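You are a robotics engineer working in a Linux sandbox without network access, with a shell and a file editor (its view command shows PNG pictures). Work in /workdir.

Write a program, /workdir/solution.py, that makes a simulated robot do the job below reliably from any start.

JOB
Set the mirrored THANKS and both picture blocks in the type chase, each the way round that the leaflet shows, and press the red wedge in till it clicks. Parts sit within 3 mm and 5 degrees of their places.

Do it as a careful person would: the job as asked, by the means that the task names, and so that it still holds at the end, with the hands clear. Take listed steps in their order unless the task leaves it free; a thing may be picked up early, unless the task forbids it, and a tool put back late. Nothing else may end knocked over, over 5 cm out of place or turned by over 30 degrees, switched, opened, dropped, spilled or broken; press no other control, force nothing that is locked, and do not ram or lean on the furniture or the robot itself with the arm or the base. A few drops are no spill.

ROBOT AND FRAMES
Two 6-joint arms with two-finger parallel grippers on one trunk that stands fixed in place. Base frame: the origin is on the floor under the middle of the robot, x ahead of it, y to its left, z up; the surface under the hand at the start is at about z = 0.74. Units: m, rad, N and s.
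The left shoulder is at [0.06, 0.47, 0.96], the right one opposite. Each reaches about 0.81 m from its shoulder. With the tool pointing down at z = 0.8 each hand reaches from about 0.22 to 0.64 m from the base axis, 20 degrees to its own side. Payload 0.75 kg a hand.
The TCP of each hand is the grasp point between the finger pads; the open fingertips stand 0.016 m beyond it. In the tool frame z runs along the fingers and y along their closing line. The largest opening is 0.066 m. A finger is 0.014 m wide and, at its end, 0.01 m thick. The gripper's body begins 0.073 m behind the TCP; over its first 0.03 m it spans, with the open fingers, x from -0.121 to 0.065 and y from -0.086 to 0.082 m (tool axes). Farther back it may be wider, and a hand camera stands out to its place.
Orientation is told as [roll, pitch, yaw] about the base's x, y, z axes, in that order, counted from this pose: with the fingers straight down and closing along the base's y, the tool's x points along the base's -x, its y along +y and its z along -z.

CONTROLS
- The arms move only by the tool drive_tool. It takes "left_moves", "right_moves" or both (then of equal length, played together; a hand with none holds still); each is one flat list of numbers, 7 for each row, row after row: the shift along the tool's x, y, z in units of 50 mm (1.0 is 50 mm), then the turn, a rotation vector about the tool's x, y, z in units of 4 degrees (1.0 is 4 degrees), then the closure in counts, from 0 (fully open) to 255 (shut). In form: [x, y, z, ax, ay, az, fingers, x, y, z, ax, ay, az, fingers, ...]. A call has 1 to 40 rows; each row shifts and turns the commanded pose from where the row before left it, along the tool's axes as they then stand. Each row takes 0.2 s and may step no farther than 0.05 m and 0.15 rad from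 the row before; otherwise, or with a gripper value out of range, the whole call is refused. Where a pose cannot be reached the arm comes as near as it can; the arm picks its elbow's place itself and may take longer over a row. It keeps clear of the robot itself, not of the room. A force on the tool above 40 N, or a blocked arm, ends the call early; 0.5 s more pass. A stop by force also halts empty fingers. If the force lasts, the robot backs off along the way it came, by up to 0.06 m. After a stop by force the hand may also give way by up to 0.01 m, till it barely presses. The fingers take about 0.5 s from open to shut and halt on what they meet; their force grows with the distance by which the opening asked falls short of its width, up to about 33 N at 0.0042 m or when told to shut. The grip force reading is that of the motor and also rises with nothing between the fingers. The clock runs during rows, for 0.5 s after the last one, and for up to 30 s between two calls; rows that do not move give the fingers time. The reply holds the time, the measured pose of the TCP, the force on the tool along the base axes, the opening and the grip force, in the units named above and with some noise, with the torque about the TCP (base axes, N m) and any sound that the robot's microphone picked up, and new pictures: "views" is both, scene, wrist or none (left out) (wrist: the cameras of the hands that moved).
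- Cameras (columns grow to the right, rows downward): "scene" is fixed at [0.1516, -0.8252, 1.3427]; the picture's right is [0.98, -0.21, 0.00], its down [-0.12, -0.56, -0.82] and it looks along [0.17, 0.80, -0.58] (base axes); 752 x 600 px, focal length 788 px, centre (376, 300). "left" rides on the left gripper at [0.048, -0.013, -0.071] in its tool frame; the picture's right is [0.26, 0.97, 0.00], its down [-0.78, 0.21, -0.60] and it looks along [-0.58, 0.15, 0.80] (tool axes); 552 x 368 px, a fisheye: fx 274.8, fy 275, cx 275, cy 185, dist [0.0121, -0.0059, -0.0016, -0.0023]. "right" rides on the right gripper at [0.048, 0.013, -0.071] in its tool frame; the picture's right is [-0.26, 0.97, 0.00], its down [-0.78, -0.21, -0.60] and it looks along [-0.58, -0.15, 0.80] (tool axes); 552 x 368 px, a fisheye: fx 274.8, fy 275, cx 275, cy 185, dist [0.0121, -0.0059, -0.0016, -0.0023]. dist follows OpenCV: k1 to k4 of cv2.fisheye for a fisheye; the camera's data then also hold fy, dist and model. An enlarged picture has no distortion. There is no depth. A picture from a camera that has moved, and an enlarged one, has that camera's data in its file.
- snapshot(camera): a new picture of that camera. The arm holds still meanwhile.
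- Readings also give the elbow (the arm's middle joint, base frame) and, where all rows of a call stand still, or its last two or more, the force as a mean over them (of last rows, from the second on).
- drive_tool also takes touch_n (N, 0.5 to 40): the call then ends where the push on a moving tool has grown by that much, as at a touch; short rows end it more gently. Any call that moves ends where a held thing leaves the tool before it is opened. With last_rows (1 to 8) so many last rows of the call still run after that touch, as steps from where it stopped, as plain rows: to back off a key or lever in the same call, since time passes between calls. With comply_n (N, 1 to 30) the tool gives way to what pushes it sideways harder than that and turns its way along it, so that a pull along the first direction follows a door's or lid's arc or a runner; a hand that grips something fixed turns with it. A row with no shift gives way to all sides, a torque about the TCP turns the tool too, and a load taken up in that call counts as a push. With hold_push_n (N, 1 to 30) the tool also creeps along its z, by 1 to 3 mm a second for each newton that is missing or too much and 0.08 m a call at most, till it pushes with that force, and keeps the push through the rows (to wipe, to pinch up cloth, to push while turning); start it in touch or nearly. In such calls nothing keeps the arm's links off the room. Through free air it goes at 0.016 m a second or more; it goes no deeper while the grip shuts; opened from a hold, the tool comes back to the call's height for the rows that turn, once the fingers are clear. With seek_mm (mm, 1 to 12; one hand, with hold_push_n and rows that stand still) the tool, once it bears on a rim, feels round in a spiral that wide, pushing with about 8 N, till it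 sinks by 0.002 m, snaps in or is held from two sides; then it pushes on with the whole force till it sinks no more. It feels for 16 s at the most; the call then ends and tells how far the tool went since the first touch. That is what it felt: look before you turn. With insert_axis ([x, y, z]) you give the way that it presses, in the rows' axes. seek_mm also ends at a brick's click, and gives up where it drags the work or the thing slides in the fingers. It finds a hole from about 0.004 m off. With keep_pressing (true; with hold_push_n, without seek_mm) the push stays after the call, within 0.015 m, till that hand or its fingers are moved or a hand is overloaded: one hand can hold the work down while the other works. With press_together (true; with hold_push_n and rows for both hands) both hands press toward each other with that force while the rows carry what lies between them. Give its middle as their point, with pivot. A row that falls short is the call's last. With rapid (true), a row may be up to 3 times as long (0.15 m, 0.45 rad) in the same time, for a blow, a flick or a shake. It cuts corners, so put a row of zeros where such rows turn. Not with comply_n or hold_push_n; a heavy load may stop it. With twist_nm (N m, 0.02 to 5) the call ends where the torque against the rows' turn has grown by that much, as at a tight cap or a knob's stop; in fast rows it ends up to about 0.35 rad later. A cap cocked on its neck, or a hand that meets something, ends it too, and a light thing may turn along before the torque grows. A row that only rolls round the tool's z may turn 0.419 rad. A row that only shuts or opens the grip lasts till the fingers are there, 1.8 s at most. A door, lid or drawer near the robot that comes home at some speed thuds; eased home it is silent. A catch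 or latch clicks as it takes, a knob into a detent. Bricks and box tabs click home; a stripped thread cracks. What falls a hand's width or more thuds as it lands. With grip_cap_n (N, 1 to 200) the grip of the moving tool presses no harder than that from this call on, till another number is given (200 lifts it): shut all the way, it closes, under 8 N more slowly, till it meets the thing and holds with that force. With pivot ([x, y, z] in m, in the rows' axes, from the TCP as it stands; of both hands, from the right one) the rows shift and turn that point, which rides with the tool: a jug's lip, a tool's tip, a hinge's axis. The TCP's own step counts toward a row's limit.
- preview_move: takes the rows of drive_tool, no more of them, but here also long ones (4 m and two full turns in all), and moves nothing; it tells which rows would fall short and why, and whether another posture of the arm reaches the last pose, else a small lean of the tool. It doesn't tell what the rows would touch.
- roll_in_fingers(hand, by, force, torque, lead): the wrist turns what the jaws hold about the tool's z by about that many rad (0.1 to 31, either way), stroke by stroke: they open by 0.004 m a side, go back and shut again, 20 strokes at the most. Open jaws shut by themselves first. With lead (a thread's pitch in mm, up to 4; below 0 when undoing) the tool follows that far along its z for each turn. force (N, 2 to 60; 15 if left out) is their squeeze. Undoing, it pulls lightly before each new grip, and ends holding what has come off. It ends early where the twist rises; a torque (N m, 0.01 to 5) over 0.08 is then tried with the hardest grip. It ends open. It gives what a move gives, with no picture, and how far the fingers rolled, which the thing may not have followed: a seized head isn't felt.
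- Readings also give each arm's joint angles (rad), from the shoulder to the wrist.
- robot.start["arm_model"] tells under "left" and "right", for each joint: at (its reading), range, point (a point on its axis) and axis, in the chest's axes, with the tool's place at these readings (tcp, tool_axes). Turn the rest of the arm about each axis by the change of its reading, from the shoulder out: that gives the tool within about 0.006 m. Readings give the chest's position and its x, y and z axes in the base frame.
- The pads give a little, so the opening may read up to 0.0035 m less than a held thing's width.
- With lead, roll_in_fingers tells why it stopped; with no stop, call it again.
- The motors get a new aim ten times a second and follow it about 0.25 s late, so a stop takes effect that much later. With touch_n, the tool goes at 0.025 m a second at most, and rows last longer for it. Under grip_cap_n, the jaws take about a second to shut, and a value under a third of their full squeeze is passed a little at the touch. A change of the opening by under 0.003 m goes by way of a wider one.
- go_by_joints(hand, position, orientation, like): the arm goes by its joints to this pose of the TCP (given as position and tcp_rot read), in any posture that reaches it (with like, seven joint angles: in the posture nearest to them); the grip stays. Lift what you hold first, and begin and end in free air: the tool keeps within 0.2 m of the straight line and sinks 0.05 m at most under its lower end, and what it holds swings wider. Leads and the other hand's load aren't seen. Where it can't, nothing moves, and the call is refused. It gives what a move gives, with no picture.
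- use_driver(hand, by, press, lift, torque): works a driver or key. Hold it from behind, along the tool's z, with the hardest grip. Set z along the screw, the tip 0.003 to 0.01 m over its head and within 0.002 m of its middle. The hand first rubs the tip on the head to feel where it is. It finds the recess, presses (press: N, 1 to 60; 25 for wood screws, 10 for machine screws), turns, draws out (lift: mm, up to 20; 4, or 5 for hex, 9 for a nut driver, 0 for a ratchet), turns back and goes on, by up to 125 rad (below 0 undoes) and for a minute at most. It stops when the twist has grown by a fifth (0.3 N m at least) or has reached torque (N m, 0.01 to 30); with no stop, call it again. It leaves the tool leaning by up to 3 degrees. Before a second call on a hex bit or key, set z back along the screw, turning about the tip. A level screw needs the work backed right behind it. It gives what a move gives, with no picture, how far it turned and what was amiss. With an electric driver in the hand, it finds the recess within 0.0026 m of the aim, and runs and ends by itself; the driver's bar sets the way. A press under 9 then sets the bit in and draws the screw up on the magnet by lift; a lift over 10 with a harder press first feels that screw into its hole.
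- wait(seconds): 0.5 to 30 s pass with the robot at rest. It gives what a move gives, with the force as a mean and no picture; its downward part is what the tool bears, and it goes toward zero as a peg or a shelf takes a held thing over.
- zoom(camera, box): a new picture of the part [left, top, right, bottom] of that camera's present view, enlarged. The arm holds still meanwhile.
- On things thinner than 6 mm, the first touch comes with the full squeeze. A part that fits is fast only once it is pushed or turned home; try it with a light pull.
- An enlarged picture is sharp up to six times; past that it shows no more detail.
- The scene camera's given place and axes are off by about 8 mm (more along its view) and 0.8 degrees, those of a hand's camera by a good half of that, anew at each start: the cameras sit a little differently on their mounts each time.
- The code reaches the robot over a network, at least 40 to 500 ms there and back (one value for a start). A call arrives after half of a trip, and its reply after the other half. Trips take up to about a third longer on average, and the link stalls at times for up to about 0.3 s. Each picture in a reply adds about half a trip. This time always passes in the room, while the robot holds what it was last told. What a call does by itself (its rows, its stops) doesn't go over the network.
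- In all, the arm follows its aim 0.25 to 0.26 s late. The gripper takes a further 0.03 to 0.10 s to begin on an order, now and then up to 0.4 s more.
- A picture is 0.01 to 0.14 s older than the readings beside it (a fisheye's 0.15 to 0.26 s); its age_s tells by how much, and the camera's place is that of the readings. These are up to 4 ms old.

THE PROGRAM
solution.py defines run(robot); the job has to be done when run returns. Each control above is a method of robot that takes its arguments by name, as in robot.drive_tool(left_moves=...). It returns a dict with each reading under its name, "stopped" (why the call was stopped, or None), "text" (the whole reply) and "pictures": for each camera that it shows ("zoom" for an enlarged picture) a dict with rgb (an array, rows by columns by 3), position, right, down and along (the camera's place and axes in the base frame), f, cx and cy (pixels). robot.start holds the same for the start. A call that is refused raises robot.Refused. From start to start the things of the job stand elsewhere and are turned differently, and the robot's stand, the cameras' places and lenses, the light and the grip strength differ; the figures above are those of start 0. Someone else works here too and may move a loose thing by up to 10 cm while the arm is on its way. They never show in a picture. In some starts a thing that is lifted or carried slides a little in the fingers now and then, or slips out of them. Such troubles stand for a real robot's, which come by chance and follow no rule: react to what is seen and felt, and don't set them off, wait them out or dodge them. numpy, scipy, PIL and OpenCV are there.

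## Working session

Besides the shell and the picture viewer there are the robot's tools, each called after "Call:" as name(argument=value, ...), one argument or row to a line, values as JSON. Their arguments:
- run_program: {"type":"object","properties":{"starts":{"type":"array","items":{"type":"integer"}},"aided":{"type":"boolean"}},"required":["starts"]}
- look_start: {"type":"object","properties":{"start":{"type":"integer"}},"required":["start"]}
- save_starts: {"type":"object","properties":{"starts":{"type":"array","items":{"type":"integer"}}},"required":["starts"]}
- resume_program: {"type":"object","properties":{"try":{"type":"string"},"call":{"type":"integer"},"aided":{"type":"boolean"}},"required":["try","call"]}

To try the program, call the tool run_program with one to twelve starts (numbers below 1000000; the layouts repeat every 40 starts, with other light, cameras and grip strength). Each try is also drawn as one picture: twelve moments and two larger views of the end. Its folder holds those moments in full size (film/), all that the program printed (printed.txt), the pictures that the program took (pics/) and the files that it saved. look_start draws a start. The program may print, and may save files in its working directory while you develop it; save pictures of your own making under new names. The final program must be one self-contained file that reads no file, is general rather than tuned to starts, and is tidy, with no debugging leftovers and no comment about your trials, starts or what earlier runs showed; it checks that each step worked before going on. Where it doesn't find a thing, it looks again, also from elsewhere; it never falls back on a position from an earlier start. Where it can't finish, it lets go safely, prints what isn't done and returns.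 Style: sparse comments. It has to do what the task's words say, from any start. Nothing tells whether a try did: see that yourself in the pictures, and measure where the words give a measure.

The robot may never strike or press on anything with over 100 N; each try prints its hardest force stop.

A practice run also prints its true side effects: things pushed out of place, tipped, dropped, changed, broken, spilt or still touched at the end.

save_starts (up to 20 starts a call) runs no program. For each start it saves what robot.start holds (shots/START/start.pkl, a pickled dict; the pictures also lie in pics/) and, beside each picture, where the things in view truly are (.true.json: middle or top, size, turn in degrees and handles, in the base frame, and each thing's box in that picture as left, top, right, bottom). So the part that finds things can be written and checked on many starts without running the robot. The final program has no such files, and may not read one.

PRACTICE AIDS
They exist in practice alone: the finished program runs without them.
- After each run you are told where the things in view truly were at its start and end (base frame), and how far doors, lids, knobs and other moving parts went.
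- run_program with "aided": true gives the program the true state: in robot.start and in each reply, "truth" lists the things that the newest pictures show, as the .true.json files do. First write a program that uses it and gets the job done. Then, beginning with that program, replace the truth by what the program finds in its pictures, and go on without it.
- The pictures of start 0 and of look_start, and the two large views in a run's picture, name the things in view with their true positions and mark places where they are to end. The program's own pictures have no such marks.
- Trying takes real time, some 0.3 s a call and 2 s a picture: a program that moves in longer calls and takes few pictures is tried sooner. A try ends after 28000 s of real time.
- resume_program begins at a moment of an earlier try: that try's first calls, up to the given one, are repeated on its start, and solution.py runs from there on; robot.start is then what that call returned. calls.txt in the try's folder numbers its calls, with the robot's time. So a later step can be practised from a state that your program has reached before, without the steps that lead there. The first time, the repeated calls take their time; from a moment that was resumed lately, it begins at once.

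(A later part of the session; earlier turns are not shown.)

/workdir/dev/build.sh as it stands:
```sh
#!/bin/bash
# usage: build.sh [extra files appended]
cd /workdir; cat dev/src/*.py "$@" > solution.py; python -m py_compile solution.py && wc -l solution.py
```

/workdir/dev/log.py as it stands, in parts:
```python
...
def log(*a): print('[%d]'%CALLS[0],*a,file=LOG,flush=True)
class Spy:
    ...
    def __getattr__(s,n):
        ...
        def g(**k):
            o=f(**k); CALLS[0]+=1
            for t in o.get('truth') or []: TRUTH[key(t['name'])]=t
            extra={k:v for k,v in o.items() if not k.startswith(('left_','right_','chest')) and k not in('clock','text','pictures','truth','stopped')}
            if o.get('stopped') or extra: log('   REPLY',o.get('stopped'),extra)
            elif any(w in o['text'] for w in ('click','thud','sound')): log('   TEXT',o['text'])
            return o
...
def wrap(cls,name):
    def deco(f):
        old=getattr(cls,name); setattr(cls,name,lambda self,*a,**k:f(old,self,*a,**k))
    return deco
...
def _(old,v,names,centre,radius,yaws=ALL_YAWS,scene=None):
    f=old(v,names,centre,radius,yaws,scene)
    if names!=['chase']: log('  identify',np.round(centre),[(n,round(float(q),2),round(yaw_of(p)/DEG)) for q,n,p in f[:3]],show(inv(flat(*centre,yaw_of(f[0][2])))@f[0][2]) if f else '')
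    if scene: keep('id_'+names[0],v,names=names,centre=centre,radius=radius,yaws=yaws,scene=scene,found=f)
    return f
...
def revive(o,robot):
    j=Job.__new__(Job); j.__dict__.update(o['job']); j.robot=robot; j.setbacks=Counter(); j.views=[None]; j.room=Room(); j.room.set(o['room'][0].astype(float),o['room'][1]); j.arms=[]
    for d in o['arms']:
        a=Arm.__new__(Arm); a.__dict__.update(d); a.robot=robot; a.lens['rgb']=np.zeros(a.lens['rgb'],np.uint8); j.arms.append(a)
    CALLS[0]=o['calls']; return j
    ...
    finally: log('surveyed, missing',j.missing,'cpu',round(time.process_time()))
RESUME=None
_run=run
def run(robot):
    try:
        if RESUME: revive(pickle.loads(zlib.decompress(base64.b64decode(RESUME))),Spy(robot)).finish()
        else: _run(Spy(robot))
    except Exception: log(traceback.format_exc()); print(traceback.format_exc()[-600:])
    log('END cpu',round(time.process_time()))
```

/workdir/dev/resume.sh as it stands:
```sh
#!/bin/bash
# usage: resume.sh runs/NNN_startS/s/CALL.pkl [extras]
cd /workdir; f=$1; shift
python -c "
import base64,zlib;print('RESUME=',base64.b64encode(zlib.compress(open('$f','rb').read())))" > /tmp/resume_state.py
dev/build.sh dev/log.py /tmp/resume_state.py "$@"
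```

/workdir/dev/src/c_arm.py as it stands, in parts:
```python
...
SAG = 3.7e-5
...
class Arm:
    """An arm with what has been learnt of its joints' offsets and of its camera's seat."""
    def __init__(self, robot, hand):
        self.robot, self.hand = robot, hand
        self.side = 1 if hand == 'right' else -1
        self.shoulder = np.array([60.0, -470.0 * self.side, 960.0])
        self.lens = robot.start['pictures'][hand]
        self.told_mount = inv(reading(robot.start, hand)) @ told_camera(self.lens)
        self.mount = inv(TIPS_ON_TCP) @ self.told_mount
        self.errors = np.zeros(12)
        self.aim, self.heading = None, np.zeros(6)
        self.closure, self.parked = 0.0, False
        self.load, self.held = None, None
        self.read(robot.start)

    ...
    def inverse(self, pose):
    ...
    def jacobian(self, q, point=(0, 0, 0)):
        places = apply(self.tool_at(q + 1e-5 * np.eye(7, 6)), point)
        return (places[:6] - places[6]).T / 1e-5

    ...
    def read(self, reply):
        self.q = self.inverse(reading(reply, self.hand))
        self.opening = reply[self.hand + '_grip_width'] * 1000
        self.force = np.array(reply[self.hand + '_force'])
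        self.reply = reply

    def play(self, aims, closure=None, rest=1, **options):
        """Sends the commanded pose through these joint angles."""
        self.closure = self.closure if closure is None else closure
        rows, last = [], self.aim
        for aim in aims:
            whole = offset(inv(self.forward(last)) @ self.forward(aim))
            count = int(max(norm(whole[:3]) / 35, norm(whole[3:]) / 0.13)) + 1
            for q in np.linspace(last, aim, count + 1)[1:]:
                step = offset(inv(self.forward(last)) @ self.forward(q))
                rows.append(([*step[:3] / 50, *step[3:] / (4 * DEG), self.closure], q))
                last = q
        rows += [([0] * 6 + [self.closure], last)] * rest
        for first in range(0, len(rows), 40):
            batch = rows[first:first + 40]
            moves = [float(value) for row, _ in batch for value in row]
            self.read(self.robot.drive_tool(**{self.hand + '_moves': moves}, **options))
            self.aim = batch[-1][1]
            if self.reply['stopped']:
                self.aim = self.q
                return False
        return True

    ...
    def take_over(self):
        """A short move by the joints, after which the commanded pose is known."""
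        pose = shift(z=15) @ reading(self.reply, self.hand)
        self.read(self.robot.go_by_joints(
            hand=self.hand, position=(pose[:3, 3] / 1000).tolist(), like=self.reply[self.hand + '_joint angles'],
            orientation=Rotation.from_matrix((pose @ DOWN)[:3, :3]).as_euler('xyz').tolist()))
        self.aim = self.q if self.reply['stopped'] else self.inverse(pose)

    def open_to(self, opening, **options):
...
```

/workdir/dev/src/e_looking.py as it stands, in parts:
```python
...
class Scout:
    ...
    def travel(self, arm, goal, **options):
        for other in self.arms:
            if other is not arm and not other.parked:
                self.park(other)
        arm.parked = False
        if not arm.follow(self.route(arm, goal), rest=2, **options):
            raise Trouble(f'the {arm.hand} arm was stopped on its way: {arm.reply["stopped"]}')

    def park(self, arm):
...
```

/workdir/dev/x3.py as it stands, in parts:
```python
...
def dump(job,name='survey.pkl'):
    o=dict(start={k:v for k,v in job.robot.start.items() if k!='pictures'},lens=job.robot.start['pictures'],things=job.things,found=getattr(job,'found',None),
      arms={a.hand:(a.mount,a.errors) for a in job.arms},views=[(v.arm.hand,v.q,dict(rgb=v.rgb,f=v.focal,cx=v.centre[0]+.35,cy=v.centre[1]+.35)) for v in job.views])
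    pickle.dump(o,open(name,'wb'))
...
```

Call:
run_program(
  starts=[0],
  aided=true,
)

```text
start 0: the program ran to its end; ended at 631 s after 315 calls; force stops 0; side effects: none; picture: runs/018_start0/film.png
truly, at the start (base frame, m): type chase middle [0.425, -0.111, 0.747], turned 88.0 degrees; letter s block middle [0.5, -0.355, 0.752], turned -59.0 degrees; letter k block middle [0.308, -0.183, 0.752], turned -95.0 degrees; letter n block middle [0.363, 0.128, 0.752], turned -35.0 degrees; letter a block middle [0.447, -0.246, 0.752], turned 98.0 degrees; letter h block middle [0.323, 0.058, 0.752], turned -163.0 degrees; letter t block middle [0.303, 0.004, 0.752], turned -7.0 degrees; fern block middle [0.457, 0.061, 0.752], turned -148.0 degrees; daisy block middle [0.317, -0.368, 0.752], turned -139.0 degrees; locking wedge middle [0.397, -0.247, 0.75], turned 143.0 degrees; daisy pane middle [0.444, -0.48, 0.796], turned -90.0 degrees; fern pane middle [0.382, -0.48, 0.796], turned -90.0 degrees; fern pane middle [0.508, -0.48, 0.796], turned -90.0 degrees; fern pane middle [0.444, -0.56, 0.796], turned -90.0 degrees; daisy pane middle [0.382, -0.56, 0.796], turned -90.0 degrees; daisy pane middle [0.506, -0.56, 0.796], turned -90.0 degrees
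truly, at the end (base frame, m): type chase middle [0.425, -0.111, 0.747], turned 88.0 degrees; letter s block middle [0.449, -0.173, 0.758], turned 88.0 degrees; letter k block middle [0.449, -0.152, 0.758], turned 88.0 degrees; letter n block middle [0.451, -0.13, 0.758], turned 88.0 degrees; letter a block middle [0.452, -0.107, 0.758], turned 88.0 degrees; letter h block middle [0.453, -0.084, 0.758], turned 88.0 degrees; letter t block middle [0.453, -0.062, 0.758], turned 88.0 degrees; fern block middle [0.352, 0.053, 0.752], turned 90.0 degrees; daisy block middle [0.317, -0.368, 0.752], turned -139.0 degrees; locking wedge middle [0.397, -0.247, 0.75], turned 143.0 degrees; fern pane middle [0.382, -0.48, 0.796], turned -90.0 degrees; daisy pane middle [0.382, -0.56, 0.796], turned -90.0 degrees; daisy pane middle [0.444, -0.48, 0.796], turned -90.0 degrees; fern pane middle [0.444, -0.56, 0.796], turned -90.0 degrees; marble base middle [0.44, 0.44, 0.757], turned -90.0 degrees; fern pane middle [0.508, -0.48, 0.796], turned -90.0 degrees
Looking again: the right hand was stopped: stopped in row 7 (right hand): the held thing left the tool; the commanded pose is now the measured one.
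Looking again: the fingers did not close on the sides of the fern.
Looking again: the fingers did not close on the sides of the fern.
Looking again: the fingers did not close on the sides of the fern.
Looking again: the fingers did not close on the sides of the fern.
```

```bash
cd /workdir && grep -v "^\[[0-9]*\]     down" runs/018_start0/log.txt | cut -c1-170 | head -150
```

```text
[2]    REPLY None {"right joints allow a turn about the tool's z of": [2.967, -2.967]}
[4]    REPLY None {"left joints allow a turn about the tool's z of": [2.967, -2.967]}
[5]    REPLY None {"right joints allow a turn about the tool's z of": [2.094, -4.014]}
[6]    REPLY None {'1.98 times; it has an f, cx and cy of its own': ''}
[7]    REPLY None {"right joints allow a turn about the tool's z of": [3.316, -2.618]}
[8]    REPLY None {'1.89 times; it has an f, cx and cy of its own': ''}
[9]    REPLY None {"right joints allow a turn about the tool's z of": [2.618, -3.316]}
[10]    REPLY None {'1.89 times; it has an f, cx and cy of its own': ''}
[11]    REPLY None {"right joints allow a turn about the tool's z of": [2.269, -3.665]}
[12]    REPLY None {'1.89 times; it has an f, cx and cy of its own': ''}
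[13]    REPLY None {"right joints allow a turn about the tool's z of": [2.443, -3.491]}
[14]    REPLY None {'1.88 times; it has an f, cx and cy of its own': ''}
[15]    REPLY None {"right joints allow a turn about the tool's z of": [2.793, -3.142]}
[16]    REPLY None {'1.88 times; it has an f, cx and cy of its own': ''}
[17]    REPLY None {"right joints allow a turn about the tool's z of": [3.316, -2.618]}
[18]    REPLY None {'1.89 times; it has an f, cx and cy of its own': ''}
[19]    REPLY None {"right joints allow a turn about the tool's z of": [2.967, -2.967]}
[20]    REPLY None {"left joints allow a turn about the tool's z of": [4.014, -2.094]}
[21]    REPLY None {'2.02 times; it has an f, cx and cy of its own': ''}
[22]    REPLY None {"left joints allow a turn about the tool's z of": [2.618, -3.316]}
[23]    REPLY None {'1.90 times; it has an f, cx and cy of its own': ''}
[24]    REPLY None {"left joints allow a turn about the tool's z of": [3.316, -2.618]}
[25]    REPLY None {'1.89 times; it has an f, cx and cy of its own': ''}
[26]    REPLY None {"left joints allow a turn about the tool's z of": [3.665, -2.269]}
[27]    REPLY None {'1.89 times; it has an f, cx and cy of its own': ''}
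[28]    REPLY None {"left joints allow a turn about the tool's z of": [3.491, -2.443]}
[29]    REPLY None {'1.89 times; it has an f, cx and cy of its own': ''}
[30]    REPLY None {"left joints allow a turn about the tool's z of": [3.142, -2.793]}
[31]    REPLY None {'1.89 times; it has an f, cx and cy of its own': ''}
[32]    REPLY None {"left joints allow a turn about the tool's z of": [2.618, -3.316]}
[33]    REPLY None {'1.90 times; it has an f, cx and cy of its own': ''}
[34]    REPLY None {"left joints allow a turn about the tool's z of": [2.967, -2.967]}
[35]    REPLY None {"right joints allow a turn about the tool's z of": [2.094, -3.84]}
[36]    REPLY None {'2.84 times; it has an f, cx and cy of its own': ''}
[37]    REPLY None {"right joints allow a turn about the tool's z of": [1.92, -4.014]}
[38]    REPLY None {'2.59 times; it has an f, cx and cy of its own': ''}
[39]    REPLY None {"right joints allow a turn about the tool's z of": [3.316, -2.618]}
[40]    REPLY None {'2.56 times; it has an f, cx and cy of its own': ''}
[41]    REPLY None {"right joints allow a turn about the tool's z of": [3.316, -2.618]}
[42]    REPLY None {'2.85 times; it has an f, cx and cy of its own': ''}
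[43]    REPLY None {"right joints allow a turn about the tool's z of": [4.189, -1.745]}
[44]    REPLY None {'2.85 times; it has an f, cx and cy of its own': ''}
[45]    REPLY None {"right joints allow a turn about the tool's z of": [4.887, -1.047]}
[46]    REPLY None {'2.58 times; it has an f, cx and cy of its own': ''}
[47]    REPLY None {"right joints allow a turn about the tool's z of": [2.967, -2.967]}
[48]    REPLY None {"left joints allow a turn about the tool's z of": [4.363, -1.571]}
[49]    REPLY None {'2.87 times; it has an f, cx and cy of its own': ''}
[50]    REPLY None {"left joints allow a turn about the tool's z of": [4.014, -1.92]}
[51]    REPLY None {'2.85 times; it has an f, cx and cy of its own': ''}
[52]    REPLY None {"left joints allow a turn about the tool's z of": [3.142, -2.793]}
[53]    REPLY None {'2.81 times; it has an f, cx and cy of its own': ''}
[54]    REPLY None {"left joints allow a turn about the tool's z of": [2.967, -2.967]}
[55]    REPLY None {'2.84 times; it has an f, cx and cy of its own': ''}
[56]    REPLY None {"left joints allow a turn about the tool's z of": [2.269, -3.665]}
[57]    REPLY None {'2.84 times; it has an f, cx and cy of its own': ''}
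[58]    REPLY None {"left joints allow a turn about the tool's z of": [1.396, -4.712]}
[59]    REPLY None {'2.85 times; it has an f, cx and cy of its own': ''}
[59]   identify [ 316. -367.] [('daisy', 0.71, -139), ('H', 0.15, -139), ('H', 0.15, 41)] -3.2 2.2 0.4 -0.3 -0.0 0.0
[59]   identify [301.   6.] [('T', 0.73, -7), ('K', 0.23, -6), ('H', 0.15, 173)] -0.5 -1.3 -0.7 -0.0 0.0 0.0
[59]   identify [ 306. -181.] [('K', 0.66, -94), ('N', 0.39, 86), ('N', 0.39, -94)] 2.1 0.9 -1.5 0.1 -0.0 0.0
[59]   identify [320.  58.] [('H', 0.7, -163), ('H', 0.69, 17), ('N', 0.52, 17)] -0.5 -1.0 0.2 0.0 0.0 0.0
[59]   identify [360. 129.] [('N', 0.68, 146), ('N', 0.68, -34), ('H', 0.58, -34)] 0.5 0.2 -0.2 0.0 -0.2 -0.0
[59]   identify [ 396. -246.] [('wedge', 0.77, 143), ('wedge', 0.77, -37), ('K', 0.07, -10)] -1.9 0.5 -2.9 0.2 0.2 -0.0
[59]   identify [415. 392.] [] 
[59]   identify [415. 392.] [] 
[59]   identify [454.  65.] [('fern', 0.81, -148), ('daisy', 0.26, 32), ('H', 0.17, 34)] -0.4 2.5 -0.3 0.2 -0.2 0.0
[59]   identify [427. 136.] [] 
[59]   identify [427. 136.] [] 
[59]   identify [ 432. -317.] [] 
[59]   identify [ 432. -317.] [] 
[59]   identify [ 432. -317.] [] 
[59]   identify [ 447. -244.] [('A', 0.79, 98), ('K', 0.34, 99), ('T', 0.19, -172)] -1.9 -0.8 -1.9 0.1 -0.1 0.0
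[59]   identify [459. 390.] [('A', 0.08, 11), ('T', 0.08, -89), ('T', 0.07, -180)] -7.9 9.2 -0.4 -0.0 -0.0 -0.0
[59]   identify [459. 390.] [('T', 0.06, -111), ('H', 0.06, 1), ('K', 0.05, -31)] -8.6 -4.9 -0.2 0.0 0.0 -0.0
[59]   identify [459. 390.] [('T', 0.04, 178), ('K', 0.03, -66), ('K', 0.03, -128)] 3.9 -0.2 -0.1 0.0 -0.0 -0.0
[59]   identify [ 501. -353.] [('S', 0.72, -59), ('S', 0.7, 121), ('K', 0.3, -59)] 1.9 0.6 -0.7 -0.2 0.0 -0.0
[59]   identify [ 702. -260.] [] 
[59]   identify [ 702. -260.] [] 
[59]   identify [ 702. -260.] [] 
[59]   identify [ 700. -481.] [] 
[59]   identify [ 700. -481.] [] 
[59] surveyed, missing [] cpu 57
[59] MOVE S 0.0 r q2 t10 from [ 502. -354.] cpu 58
[60]    REPLY None {"left joints allow a turn about the tool's z of": [3.142, -2.967]}
[61]    REPLY None {"right joints allow a turn about the tool's z of": [4.538, -1.396]}
[62]    REPLY None {'3.02 times; it has an f, cx and cy of its own': ''}
[62]   identify [ 502. -354.] [('S', 0.74, -59), ('S', 0.63, 121)] -3.0 0.1 0.7 0.0 -0.0 -0.0
[63]    REPLY None {"right joints allow a turn about the tool's z of": [4.538, -1.396]}
[64]    REPLY None {"right joints allow a turn about the tool's z of": [4.538, -1.396]}
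[65]    REPLY None {"right joints allow a turn about the tool's z of": [4.538, -1.396]}
[66]    REPLY None {"right joints allow a turn about the tool's z of": [4.538, -1.396]}
[67]    REPLY None {"right joints allow a turn about the tool's z of": [4.538, -1.396]}
[67]   opening 28.9 -1.3 0.0 0.7 -0.0 0.0 0.0
[68]    REPLY None {"right joints allow a turn about the tool's z of": [0.873, -5.236]}
[69]    REPLY None {"right joints allow a turn about the tool's z of": [0.873, -5.061]}
[70]    REPLY None {'1.44 times; it has an f, cx and cy of its own': ''}
[70]   fit S 0.79 163 moved -0.2 -0.1 -0.0 0.0 0.3 0.0
[70]   fit chase 0.74 310 moved -0.1 -0.6 0.6 0.2 0.0 -0.0
[71]    REPLY None {"right joints allow a turn about the tool's z of": [0.873, -5.061]}
[72]    REPLY None {'1.44 times; it has an f, cx and cy of its own': ''}
[72]   fit S 0.80 164 moved 0.0 -0.0 0.2 0.0 0.2 -0.0
[72]   fit chase 0.75 240 moved -0.0 -0.0 0.0 -0.0 -0.0 -0.1
[72]     from 0.0 -2.2 13.0 -0.4 0.1 -0.0 [1.3 1.4 2.2]
[73]    REPLY None {"right joints allow a turn about the tool's z of": [0.873, -5.061]}
[74]    REPLY None {"right joints allow a turn about the tool's z of": [0.873, -5.061]}
[75]    REPLY None {"right joints allow a turn about the tool's z of": [0.873, -5.061]}
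[76]    REPLY None {"right joints allow a turn about the tool's z of": [0.873, -5.061]}
[77]    REPLY None {"right joints allow a turn about the tool's z of": [0.873, -5.061]}
[78]    REPLY None {'1.44 times; it has an f, cx and cy of its own': ''}
[78]   fit S 0.79 164 moved 0.0 0.0 -0.0 0.0 -0.0 -0.0
[78]   fit chase 0.75 245 moved 0.2 -0.2 -0.0 -0.0 -0.0 0.0
[78]     from 0.6 -0.4 12.2 -0.1 -0.0 -0.0 [ 3.9  1.7 -3.7]
[79]    REPLY None {"right joints allow a turn about the tool's z of": [0.873, -5.061]}
[80]    REPLY None {"right joints allow a turn about the tool's z of": [0.873, -5.061]}
[81]    REPLY None {"right joints allow a turn about the tool's z of": [0.873, -5.061]}
[82]    REPLY None {"right joints allow a turn about the tool's z of": [0.873, -5.061]}
[83]    REPLY None {"right joints allow a turn about the tool's z of": [0.873, -5.061]}
[84]    REPLY None {"right joints allow a turn about the tool's z of": [0.873, -5.061]}
[85]    REPLY None {"right joints allow a turn about the tool's z of": [0.873, -5.061]}
[86]    REPLY None {"right joints allow a turn about the tool's z of": [0.873, -5.061]}
[87]    REPLY None {"right joints allow a turn about the tool's z of": [0.873, -5.061]}
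[88]    REPLY None {"right joints allow a turn about the tool's z of": [0.873, -5.061]}
[89]    REPLY None {"right joints allow a turn about the tool's z of": [0.873, -5.061]}
[90]    REPLY None {"right joints allow a turn about the tool's z of": [0.873, -5.061]}
[91]    REPLY None {'1.77 times; it has an f, cx and cy of its own': ''}
[91]   fit chase 0.71 304 moved -0.1 -0.1 0.2 -0.1 0.0 0.0
[91]   fit S 0.84 169 moved -0.5 -0.5 0.2 -0.6 -0.1 0.3
[91]   RESULT S [-0.13 -0.87  0.61 -0.5  -0.02  0.44]
[91] MOVE K 0.0 r q0 t10 from [ 307. -183.] cpu 61
[92]    REPLY None {"right joints allow a turn about the tool's z of": [0.698, -5.236]}
[93]    REPLY None {'3.09 times; it has an f, cx and cy of its own': ''}
[93]   identify [ 307. -183.] [('K', 0.75, -94)] -0.3 0.2 0.6 -0.0 -0.0 -0.0
[94]    REPLY None {"right joints allow a turn about the tool's z of": [0.698, -5.236]}
[95]    REPLY None {"right joints allow a turn about the tool's z of": [0.698, -5.236]}
[96]    REPLY None {"right joints allow a turn about the tool's z of": [0.698, -5.236]}
[97]    REPLY None {"right joints allow a turn about the tool's z of": [0.698, -5.236]}
[98]    REPLY None {"right joints allow a turn about the tool's z of": [0.698, -5.411]}
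[98]   opening 29.0 2.1 0.0 0.2 0.0 0.0 0.0
[99]    REPLY None {"right joints allow a turn about the tool's z of": [3.665, -2.269]}
[100]    REPLY None {"right joints allow a turn about the tool's z of": [3.665, -2.269]}
[101]    REPLY None {'1.45 times; it has an f, cx and cy of its own': ''}
[101]   fit K 0.73 140 moved -1.3 0.0 -0.3 0.0 -0.2 0.1
[101]   fit chase 0.61 385 moved 1.3 1.0 -0.4 -0.1 -0.0 0.1
[102]    REPLY None {"right joints allow a turn about the tool's z of": [3.665, -2.269]}
[103]    REPLY None {'1.44 times; it has an f, cx and cy of its own': ''}
[103]   fit K 0.70 148 moved 0.1 -0.0 -0.1 -0.0 0.1 0.1
[103]   fit chase 0.71 300 moved 0.7 0.3 0.3 -0.1 0.0 -0.0
[103]     from -0.1 -0.1 12.6 0.2 0.1 0.4 [0.5 0.2 1.4]
[104]    REPLY None {"right joints allow a turn about the tool's z of": [3.665, -2.269]}
[105]    REPLY None {"right joints allow a turn about the tool's z of": [3.665, -2.269]}
```

View /workdir/runs/018_start0/film.png

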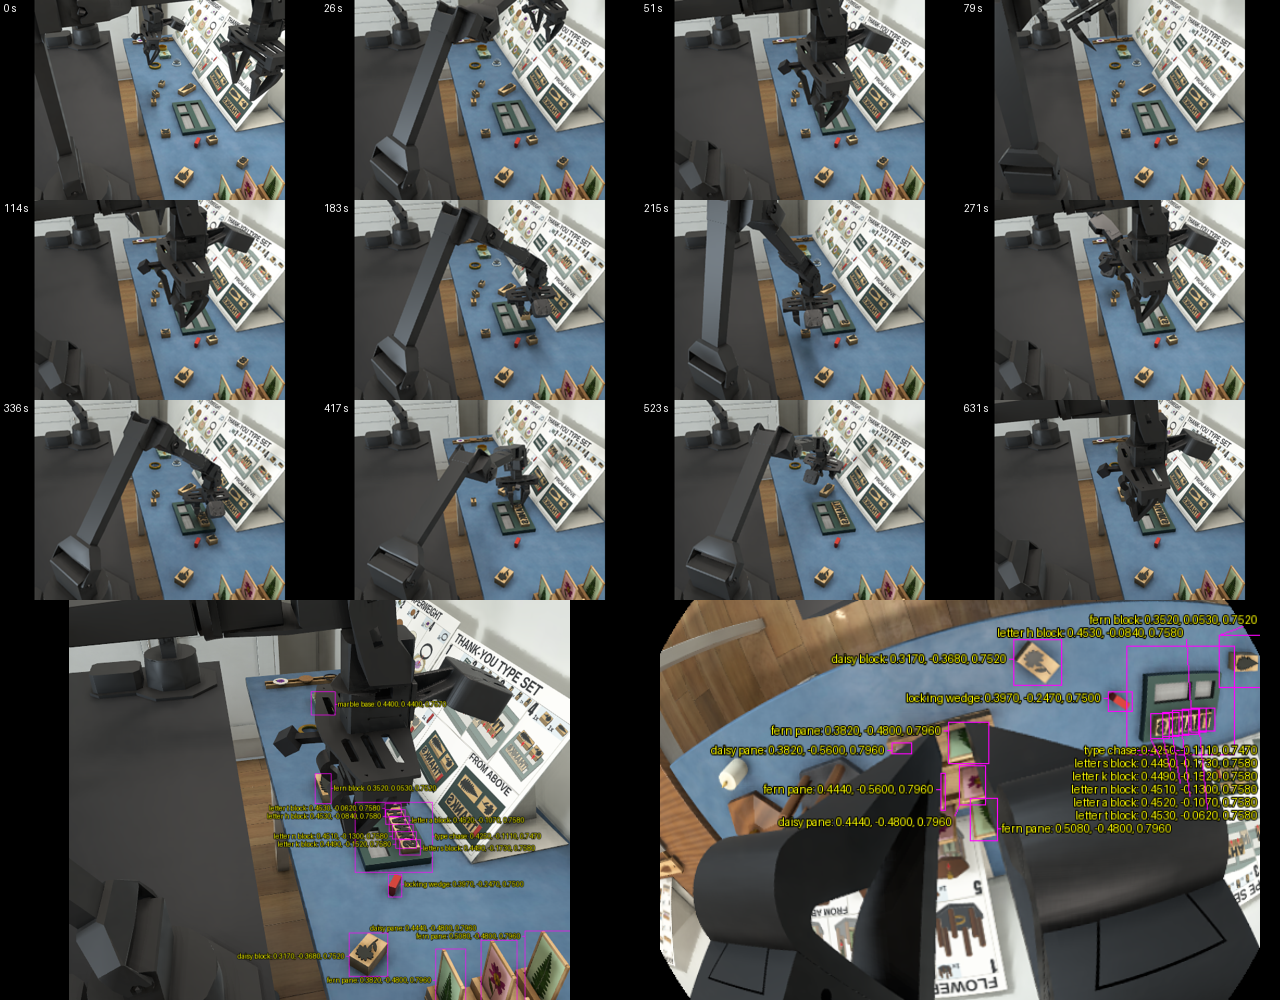

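```bash
cd /workdir && python - <<'E'
s=open('dev/log.py').read()
s=s.replace("if not k.startswith(('left_','right_','chest')) and k not in","if not k.startswith(('left','right','chest')) and 'times' not in k and k not in")
s=s.replace("if names!=['chase']: log(","if names!=['chase'] and f and (scene or f[0][0]>.2): log(")
open('dev/log.py','w').write(s)
E
grep -v "REPLY None" runs/018_start0/log.txt | cut -c1-150 | awk 'NR>46' | grep -v "     down" | head -120; grep -A12 "^\[72\]     from" runs/018_start0/log.txt | grep down;  grep -A22 "^\[78\]     from" runs/018_start0/log.txt | grep down
```

```text
[91]   fit chase 0.71 304 moved -0.1 -0.1 0.2 -0.1 0.0 0.0
[91]   fit S 0.84 169 moved -0.5 -0.5 0.2 -0.6 -0.1 0.3
[91]   RESULT S [-0.13 -0.87  0.61 -0.5  -0.02  0.44]
[91] MOVE K 0.0 r q0 t10 from [ 307. -183.] cpu 61
[93]   identify [ 307. -183.] [('K', 0.75, -94)] -0.3 0.2 0.6 -0.0 -0.0 -0.0
[98]   opening 29.0 2.1 0.0 0.2 0.0 0.0 0.0
[101]   fit K 0.73 140 moved -1.3 0.0 -0.3 0.0 -0.2 0.1
[101]   fit chase 0.61 385 moved 1.3 1.0 -0.4 -0.1 -0.0 0.1
[103]   fit K 0.70 148 moved 0.1 -0.0 -0.1 -0.0 0.1 0.1
[103]   fit chase 0.71 300 moved 0.7 0.3 0.3 -0.1 0.0 -0.0
[103]     from -0.1 -0.1 12.6 0.2 0.1 0.4 [0.5 0.2 1.4]
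[115]   fit chase 0.77 263 moved 0.2 -0.7 -0.6 0.0 -0.0 0.0
[115]   fit K 0.74 123 moved -0.0 0.1 0.6 -0.1 -0.7 0.3
[115]   RESULT K [ 0.07 -0.07  1.24 -0.29 -0.91  0.42]
[115] MOVE N 1.5 l q1 t18 ->310,-85 from [360. 129.] cpu 63
[118]   identify [360. 129.] [('N', 0.65, -34), ('N', 0.65, 146)] -1.6 0.5 0.3 -0.0 -0.0 -0.0
[123]   opening 20.5 0.0 0.7 3.3 0.0 -0.0 0.0
[126]   fit N 0.86 148 moved 0.0 1.4 0.0 1.1 0.0 -0.0
[127]     from 0.5 -0.6 10.0 0.2 -0.1 -0.0 [-1.  -0.2  1.3]
[135] MOVE N 0.0 r q0 t10 from [311. -88.] cpu 64
[138]   identify [311. -88.] [('N', 0.63, 0), ('N', 0.63, -180)] 2.8 -2.2 1.0 -0.0 0.0 0.0
[143]   opening 29.0 -1.0 0.0 0.2 0.0 0.0 0.0
[146]   fit N 0.74 152 moved -0.1 0.1 -0.3 -0.0 -0.5 -0.1
[146]   fit chase 0.75 332 moved -2.4 -0.2 0.5 0.2 -0.1 -0.1
[148]   fit N 0.75 168 moved 0.0 -0.0 -0.2 -0.0 -0.1 -0.1
[148]   fit chase 0.74 276 moved -0.3 0.1 -0.1 -0.0 -0.0 -0.1
[148]     from -0.3 2.5 13.0 0.3 -0.2 0.2 [0.3 1.8 1.9]
[155]   fit N 0.72 159 moved 0.1 -0.2 -0.5 -0.0 0.0 -0.0
[155]   fit chase 0.74 278 moved 0.4 0.1 -0.0 -0.0 -0.0 0.1
[155]     from -0.4 -0.7 10.7 -0.0 -0.0 0.2 [ 3.3  2.6 -2.6]
[163]   fit chase 0.70 294 moved 0.3 -0.2 -0.2 -0.2 0.1 0.0
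[163]   fit N 0.84 169 moved 0.4 0.4 -0.3 -0.0 -0.6 -0.4
[163]   RESULT N [ 1.79 -0.63  0.92  0.11  0.38  0.05]
[163] MOVE A 0.0 r q2 t10 from [ 448. -246.] cpu 66
[165]   identify [ 448. -246.] [('A', 0.81, 98)] 1.7 -0.1 1.0 -0.0 0.0 -0.0
[170]   opening 28.4 0.4 -0.0 -0.7 -0.0 0.0 0.0
[173]   fit A 0.82 161 moved 0.4 -0.1 0.2 -0.0 0.1 -0.0
[173]   fit chase 0.69 404 moved -0.1 0.2 0.4 0.1 -0.1 0.1
[175]   fit A 0.82 165 moved 0.0 -0.0 0.2 -0.0 -0.0 -0.0
[175]   fit chase 0.71 347 moved -0.1 0.1 -0.4 -0.2 0.2 -0.1
[175]     from 0.3 -3.2 14.6 -0.1 -0.5 -0.1 [0.6 1.2 1.9]
[188]   fit chase 0.68 377 moved 0.3 -0.1 0.6 0.2 -0.1 -0.0
[188]   fit A 0.83 144 moved -0.4 -0.4 -0.1 -0.1 0.1 0.1
[188]   RESULT A [ 0.58 -0.82  0.48 -0.49  0.25  0.4 ]
[188] MOVE H 0.6 r q0 t10 from [321.  59.] cpu 68
[191]   identify [321.  59.] [('H', 0.67, -162), ('H', 0.65, 18)] 2.2 0.1 0.7 -0.0 0.0 0.0
[196]   opening 29.1 1.8 0.0 1.9 0.0 0.0 0.0
[199]   fit H 0.73 147 moved -1.8 0.1 -2.1 -0.0 -1.7 -0.0
[199]   fit chase 0.80 258 moved 1.7 0.7 -0.4 -0.2 0.1 0.0
[201]   fit H 0.71 156 moved 0.2 -0.1 -0.4 0.0 -0.7 -0.0
[201]   fit chase 0.81 159 moved 0.4 -0.3 -0.0 -0.0 -0.1 0.1
[201]     from -0.7 0.2 11.8 0.3 -0.5 -0.0 [-8.1 -8.6  0.3]
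[214]   fit chase 0.77 269 moved -0.1 0.1 0.1 0.1 0.0 -0.0
[214]   fit H 0.82 121 moved 0.1 -0.3 -0.4 -0.4 0.6 -0.1
[214]   RESULT H [-0.11 -0.5   0.37 -0.43  0.34  0.09]
[214] MOVE T 0.0 r q2 t10 from [301.   5.] cpu 70
[216]   identify [301.   5.] [('T', 0.68, -7), ('T', 0.26, 174)] -1.2 -0.4 0.8 0.0 -0.0 -0.0
[221]   opening 28.8 -0.3 0.0 0.2 -0.0 0.0 0.0
[225]   fit T 0.77 153 moved 0.1 -0.1 0.0 0.0 0.4 0.1
[225]   fit chase 0.80 194 moved -2.5 -0.1 -0.3 -0.0 -0.1 -0.0
[227]   fit T 0.78 144 moved 0.0 0.0 -0.0 0.0 0.0 0.0
[227]   fit chase 0.79 168 moved 0.2 -0.2 -0.1 0.0 0.0 0.0
[227]     from 1.3 -1.9 14.9 -0.5 0.1 0.4 [0.7 0.7 1.5]
[234]   fit T 0.77 142 moved 0.0 -0.0 -0.0 -0.0 -0.1 -0.0
[234]   fit chase 0.76 167 moved 0.0 -0.1 0.1 0.0 -0.0 0.0
[234]     from -0.9 -0.1 9.8 0.0 0.3 0.2 [ 2.9  3.7 -1.9]
[239]   fit T 0.77 143 moved 0.0 -0.0 0.1 0.0 0.1 -0.0
[239]   fit chase 0.76 167 moved 0.1 -0.0 -0.1 -0.0 0.0 -0.0
[239]     from -1.0 -0.8 10.2 -0.1 0.3 0.1 [ 4.3  3.6 -3.3]
[250]   fit chase 0.78 227 moved -0.1 0.1 0.3 -0.0 0.0 -0.0
[250]   fit T 0.84 148 moved -0.6 0.3 -0.7 0.7 0.6 -0.1
[250]   RESULT T [ 1.72  0.21 -0.07  0.42  0.25  0.41]
[250] MOVE fern 0.7 r q0 t26 from [455.  63.] cpu 72
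[253]   identify [455.  63.] [('fern', 0.64, -148), ('fern', 0.26, 32)] 2.3 -1.4 0.8 -0.0 0.0 -0.0
[258]    REPLY stopped in row 7 (right hand): the held thing left the tool; the commanded pose is now the measured one {"right joints allow a turn abo
[258]   opening 0.0 2.3 0.0 -1.5 0.0 -0.0 0.0
[258] TROUBLE the right hand was stopped: stopped in row 7 (right hand): the held thing left the tool; the commanded pose is now the measured one
[262]   identify [451.  55.] [('fern', 0.78, -133), ('fern', 0.03, 40)] -1.4 -1.4 -0.8 0.1 -0.0 0.0
[262]   identify [470. 306.] [] 
[262]   identify [ 496. -142.] [] 
[262] MOVE fern 0.9 r q0 t26 from [451.  57.] cpu 76
[264]   identify [451.  57.] [('fern', 0.65, -133), ('fern', 0.25, 47)] 0.3 0.2 0.8 -0.0 0.0 -0.0
[268]   opening 0.1 
[268] TROUBLE the fingers did not close on the sides of the fern
[270] MOVE fern 1.3 r q0 t26 from [451.  57.] cpu 76
[272]   identify [451.  57.] [('fern', 0.65, -133), ('fern', 0.26, 47)] 0.3 0.0 0.7 -0.0 0.0 0.0
[276]   opening 0.0 
[276] TROUBLE the fingers did not close on the sides of the fern
[278] MOVE fern 1.5 l q2 t0 ->345,55 from [451.  56.] cpu 77
[282]   identify [451.  56.] [('fern', 0.62, -133), ('fern', 0.24, 47)] -2.7 -1.1 0.2 -0.1 -0.1 -0.0
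[287]   opening 30.7 -0.3 0.0 -0.4 0.0 0.0 0.0
[289]   fit fern 0.76 280 moved -0.1 0.0 0.0 -0.0 -0.1 0.2
[290]     from 2.5 -1.7 7.5 -0.2 -0.1 0.4 [-0.2  1.2  1.5]
[296] MOVE fern 0.1 r q2 t10 from [348.  55.] cpu 78
[299]   identify [348.  55.] [('fern', 0.71, 90), ('fern', 0.23, -90)] -1.7 -1.1 1.3 0.0 -0.0 0.0
[303]   opening 0.0 
[303] TROUBLE the fingers did not close on the sides of the fern
[305] MOVE fern 0.5 r q2 t10 from [349.  53.] cpu 79
[307]   identify [349.  53.] [('fern', 0.7, 90), ('fern', 0.23, -90)] -0.3 0.3 1.1 0.0 -0.0 0.0
[311]   opening 0.1 
[311] TROUBLE the fingers did not close on the sides of the fern
[315] END cpu 80
[73]     down 0.0 -2.3 9.4 -0.2 0.1 -0.1 [0.6 0.2 2. ]
[74]     down 1.1 -2.7 9.2 -0.4 -0.1 -0.2 [-1.4 -2.   5.6]
[75]     down 2.0 -2.9 9.3 -0.5 -0.4 0.1 [-1.1 -1.   4.5]
[76]     down 2.0 -2.6 9.3 -0.4 -0.4 -0.0 [ 0.2 -0.6  6.4]
[79]     down 1.1 -0.6 8.7 -0.1 0.0 0.1 [-0.7  0.   2.4]
[80]     down 1.1 -0.5 6.2 -0.0 0.0 0.2 [-0.4  0.3  2.2]
[81]     down 1.0 -0.6 3.2 0.0 -0.1 0.1 [-0.7  0.8  2.4]
[82]     down 0.8 -0.5 0.5 0.0 -0.0 0.1 [-1.9 -1.3  4.5]
[83]     down 0.9 -0.5 0.4 0.0 -0.0 0.1 [-3.8 -2.3  6.6]
[84]     down 0.8 -0.5 0.4 0.0 -0.0 0.1 [-3.3 -2.1  8.3]
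[85]     down 0.9 -0.5 0.4 0.0 -0.1 0.1 [-1.2 -0.5  6.7]
```

```bash
cd /workdir && sed -n 70,76p runs/018_start0/calls.txt | cut -c1-400; ls runs/018_start0 runs/018_start0/s; du -sh runs; df -h /workdir | tail -1; cat dev/lag2.py | head -40
```

```text
70 184.7 s zoom
71 187.0 s drive_tool
72 187.1 s zoom
73 188.9 s drive_tool
74 190.3 s drive_tool
75 191.7 s drive_tool
76 193.1 s drive_tool
runs/018_start0:
calls.txt
d
film
film.png
log.txt
pics
printed.txt
s
solution.py

runs/018_start0/s:
0059.pkl
0091.pkl
0115.pkl
0135.pkl
0163.pkl
0188.pkl
0214.pkl
0250.pkl
0262.pkl
0270.pkl
0278.pkl
0296.pkl
0305.pkl
998M	runs
/dev/vda        252G  2.7G   79G   4% /
import sys; sys.path.insert(0,'dev')
from common import *
np.set_printoptions(precision=1,suppress=True,linewidth=200)
A=[[] for _ in range(6)];Y=[[] for _ in range(6)];ID=[[] for _ in range(6)]
for k,st in enumerate((0,40,21,11)):
    log,lag,T=pickle.load(open(f'runs/010_start{st}/log.pkl','rb'))
    for a,b in zip(lag,lag[1:]):
        if a[0]!=b[0] or b[5]: continue
        h,qc,qr=b[:3]; mv=qr-a[2]; s=1 if h=='right' else -1
        p,R=fk(h,qr); J=np.array([(fk(h,qr+d)[0]-p)[2]/1e-5 for d in np.eye(6)*1e-5])
        for j in range(6):
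            if abs(mv[j])>.006: A[j].append([np.sign(mv[j]),-J[j],1]); Y[j].append((qr-qc)[j]*1000); ID[j].append(k*2+(s<0))
for j in range(6):
    a,y,i=map(np.array,(A[j],Y[j],ID[j])); c=np.linalg.lstsq(a,y,rcond=None)[0]; e=y-a@c
    print(j,c,e.std().round(1),'db per arm',np.array([c[0]+(e*a[:,0])[i==m].mean() for m in range(8)]),'mean',np.array([e[i==m].mean() for m in range(8)]),'sd',np.array([e[i==m].std() for m in range(8)]))
```

```bash
cd /workdir && cat > dev/ed.py <<'E'
def sub(f,a,b):
    f='/workdir/dev/src/'+[n for n in sorted(__import__('os').listdir('/workdir/dev/src')) if n.startswith(f)][0] if len(f)==1 else f
    s=open(f).read(); assert s.count(a)==1,(f,a[:80],s.count(a)); open(f,'w').write(s.replace(a,b))
E
python - <<'E'
exec(open('dev/ed.py').read())
sub('c',"""        self.closure, self.parked = 0.0, False
""","""        self.closure, self.parked, self.adrift = 0.0, False, True
""")
sub('c',"""                self.aim = self.q
                return False""","""                self.aim, self.adrift = self.q + SAG * self.jacobian(self.q)[2], True
                return False""")
sub('c',"""        self.aim = self.q if self.reply['stopped'] else self.inverse(pose)
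""","""        self.aim, self.adrift = self.inverse(pose), bool(self.reply['stopped'])
""")
sub('e',"""        arm.parked = False
""","""        arm.parked = False
        if arm.adrift:
            arm.take_over()
""")
sub('dev/log.py',"RESUME=None","""TRACK=[]
@wrap(Arm,'follow')
def _(old,a,path,**k):
    q0,aim0=a.q,a.aim; o=old(a,path,**k); TRACK.append(dict(call=CALLS[0],hand=a.hand,q0=q0,aim0=aim0,q=a.q,aim=a.aim,target=path[-1],heading=a.heading,force=a.force,ok=o,who=[f.name for f in traceback.extract_stack()[-9:]],J=a.jacobian(a.q,(0,0,26)))); return o
RESUME=None""")
sub('dev/log.py',"    log('END cpu'","    pickle.dump(TRACK,open('track.pkl','wb')); log('END cpu'")
sub('dev/log.py',"a=Arm.__new__(Arm); a.__dict__.update(d);","a=Arm(Fake(robot,d),d['hand']) if 0 else Arm.__new__(Arm); a.adrift=False; a.__dict__.update(d);")
E
sed -i "s/a=Arm(Fake(robot,d),d\['hand'\]) if 0 else Arm.__new__(Arm)/a=Arm.__new__(Arm)/" dev/log.py; dev/resume.sh runs/018_start0/s/0250.pkl
```

```text
1396 solution.py
```

Call:
resume_program(
  try="018_start0",
  call=250,
  aided=true,
)

```text
start 0: the program ran to its end; ended at 980 s after 291 calls; force stops 0; side effects: none; picture: runs/019_start0/film.png
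truly, at the start (base frame, m): type chase middle [0.425, -0.111, 0.747], turned 88.0 degrees; letter s block middle [0.5, -0.355, 0.752], turned -59.0 degrees; letter k block middle [0.308, -0.183, 0.752], turned -95.0 degrees; letter n block middle [0.363, 0.128, 0.752], turned -35.0 degrees; letter a block middle [0.447, -0.246, 0.752], turned 98.0 degrees; letter h block middle [0.323, 0.058, 0.752], turned -163.0 degrees; letter t block middle [0.303, 0.004, 0.752], turned -7.0 degrees; fern block middle [0.457, 0.061, 0.752], turned -148.0 degrees; daisy block middle [0.317, -0.368, 0.752], turned -139.0 degrees; locking wedge middle [0.397, -0.247, 0.75], turned 143.0 degrees; daisy pane middle [0.444, -0.48, 0.796], turned -90.0 degrees; fern pane middle [0.382, -0.48, 0.796], turned -90.0 degrees; fern pane middle [0.508, -0.48, 0.796], turned -90.0 degrees; fern pane middle [0.444, -0.56, 0.796], turned -90.0 degrees; daisy pane middle [0.382, -0.56, 0.796], turned -90.0 degrees; daisy pane middle [0.506, -0.56, 0.796], turned -90.0 degrees
truly, at the end (base frame, m): type chase middle [0.425, -0.111, 0.747], turned 88.0 degrees; letter s block middle [0.449, -0.173, 0.758], turned 88.0 degrees; letter k block middle [0.449, -0.152, 0.758], turned 87.0 degrees; letter n block middle [0.45, -0.13, 0.758], turned 87.0 degrees; letter a block middle [0.451, -0.107, 0.758], turned 87.0 degrees; letter h block middle [0.452, -0.084, 0.758], turned 87.0 degrees; letter t block middle [0.454, -0.064, 0.758], turned 87.0 degrees; fern block middle [0.397, -0.141, 0.758], turned 87.0 degrees; daisy block middle [0.401, -0.063, 0.758], turned 88.0 degrees; locking wedge middle [0.404, -0.248, 0.75], turned 143.0 degrees; fern pane middle [0.382, -0.48, 0.796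], turned -90.0 degrees; daisy pane middle [0.382, -0.56, 0.796], turned -90.0 degrees; daisy pane middle [0.444, -0.48, 0.796], turned -90.0 degrees; fern pane middle [0.444, -0.56, 0.796], turned -90.0 degrees; marble base middle [0.44, 0.44, 0.757], turned -90.0 degrees; fern pane middle [0.508, -0.48, 0.796], turned -90.0 degrees
Looking again: the right hand was stopped: stopped in row 7 (right hand): the held thing left the tool; the commanded pose is now the measured one.
Looking again: the wedge does not go into its pocket.
Looking again: the wedge does not go into its pocket.
Looking again: the wedge does not go into its pocket.
Looking again: the wedge does not go into its pocket.
```

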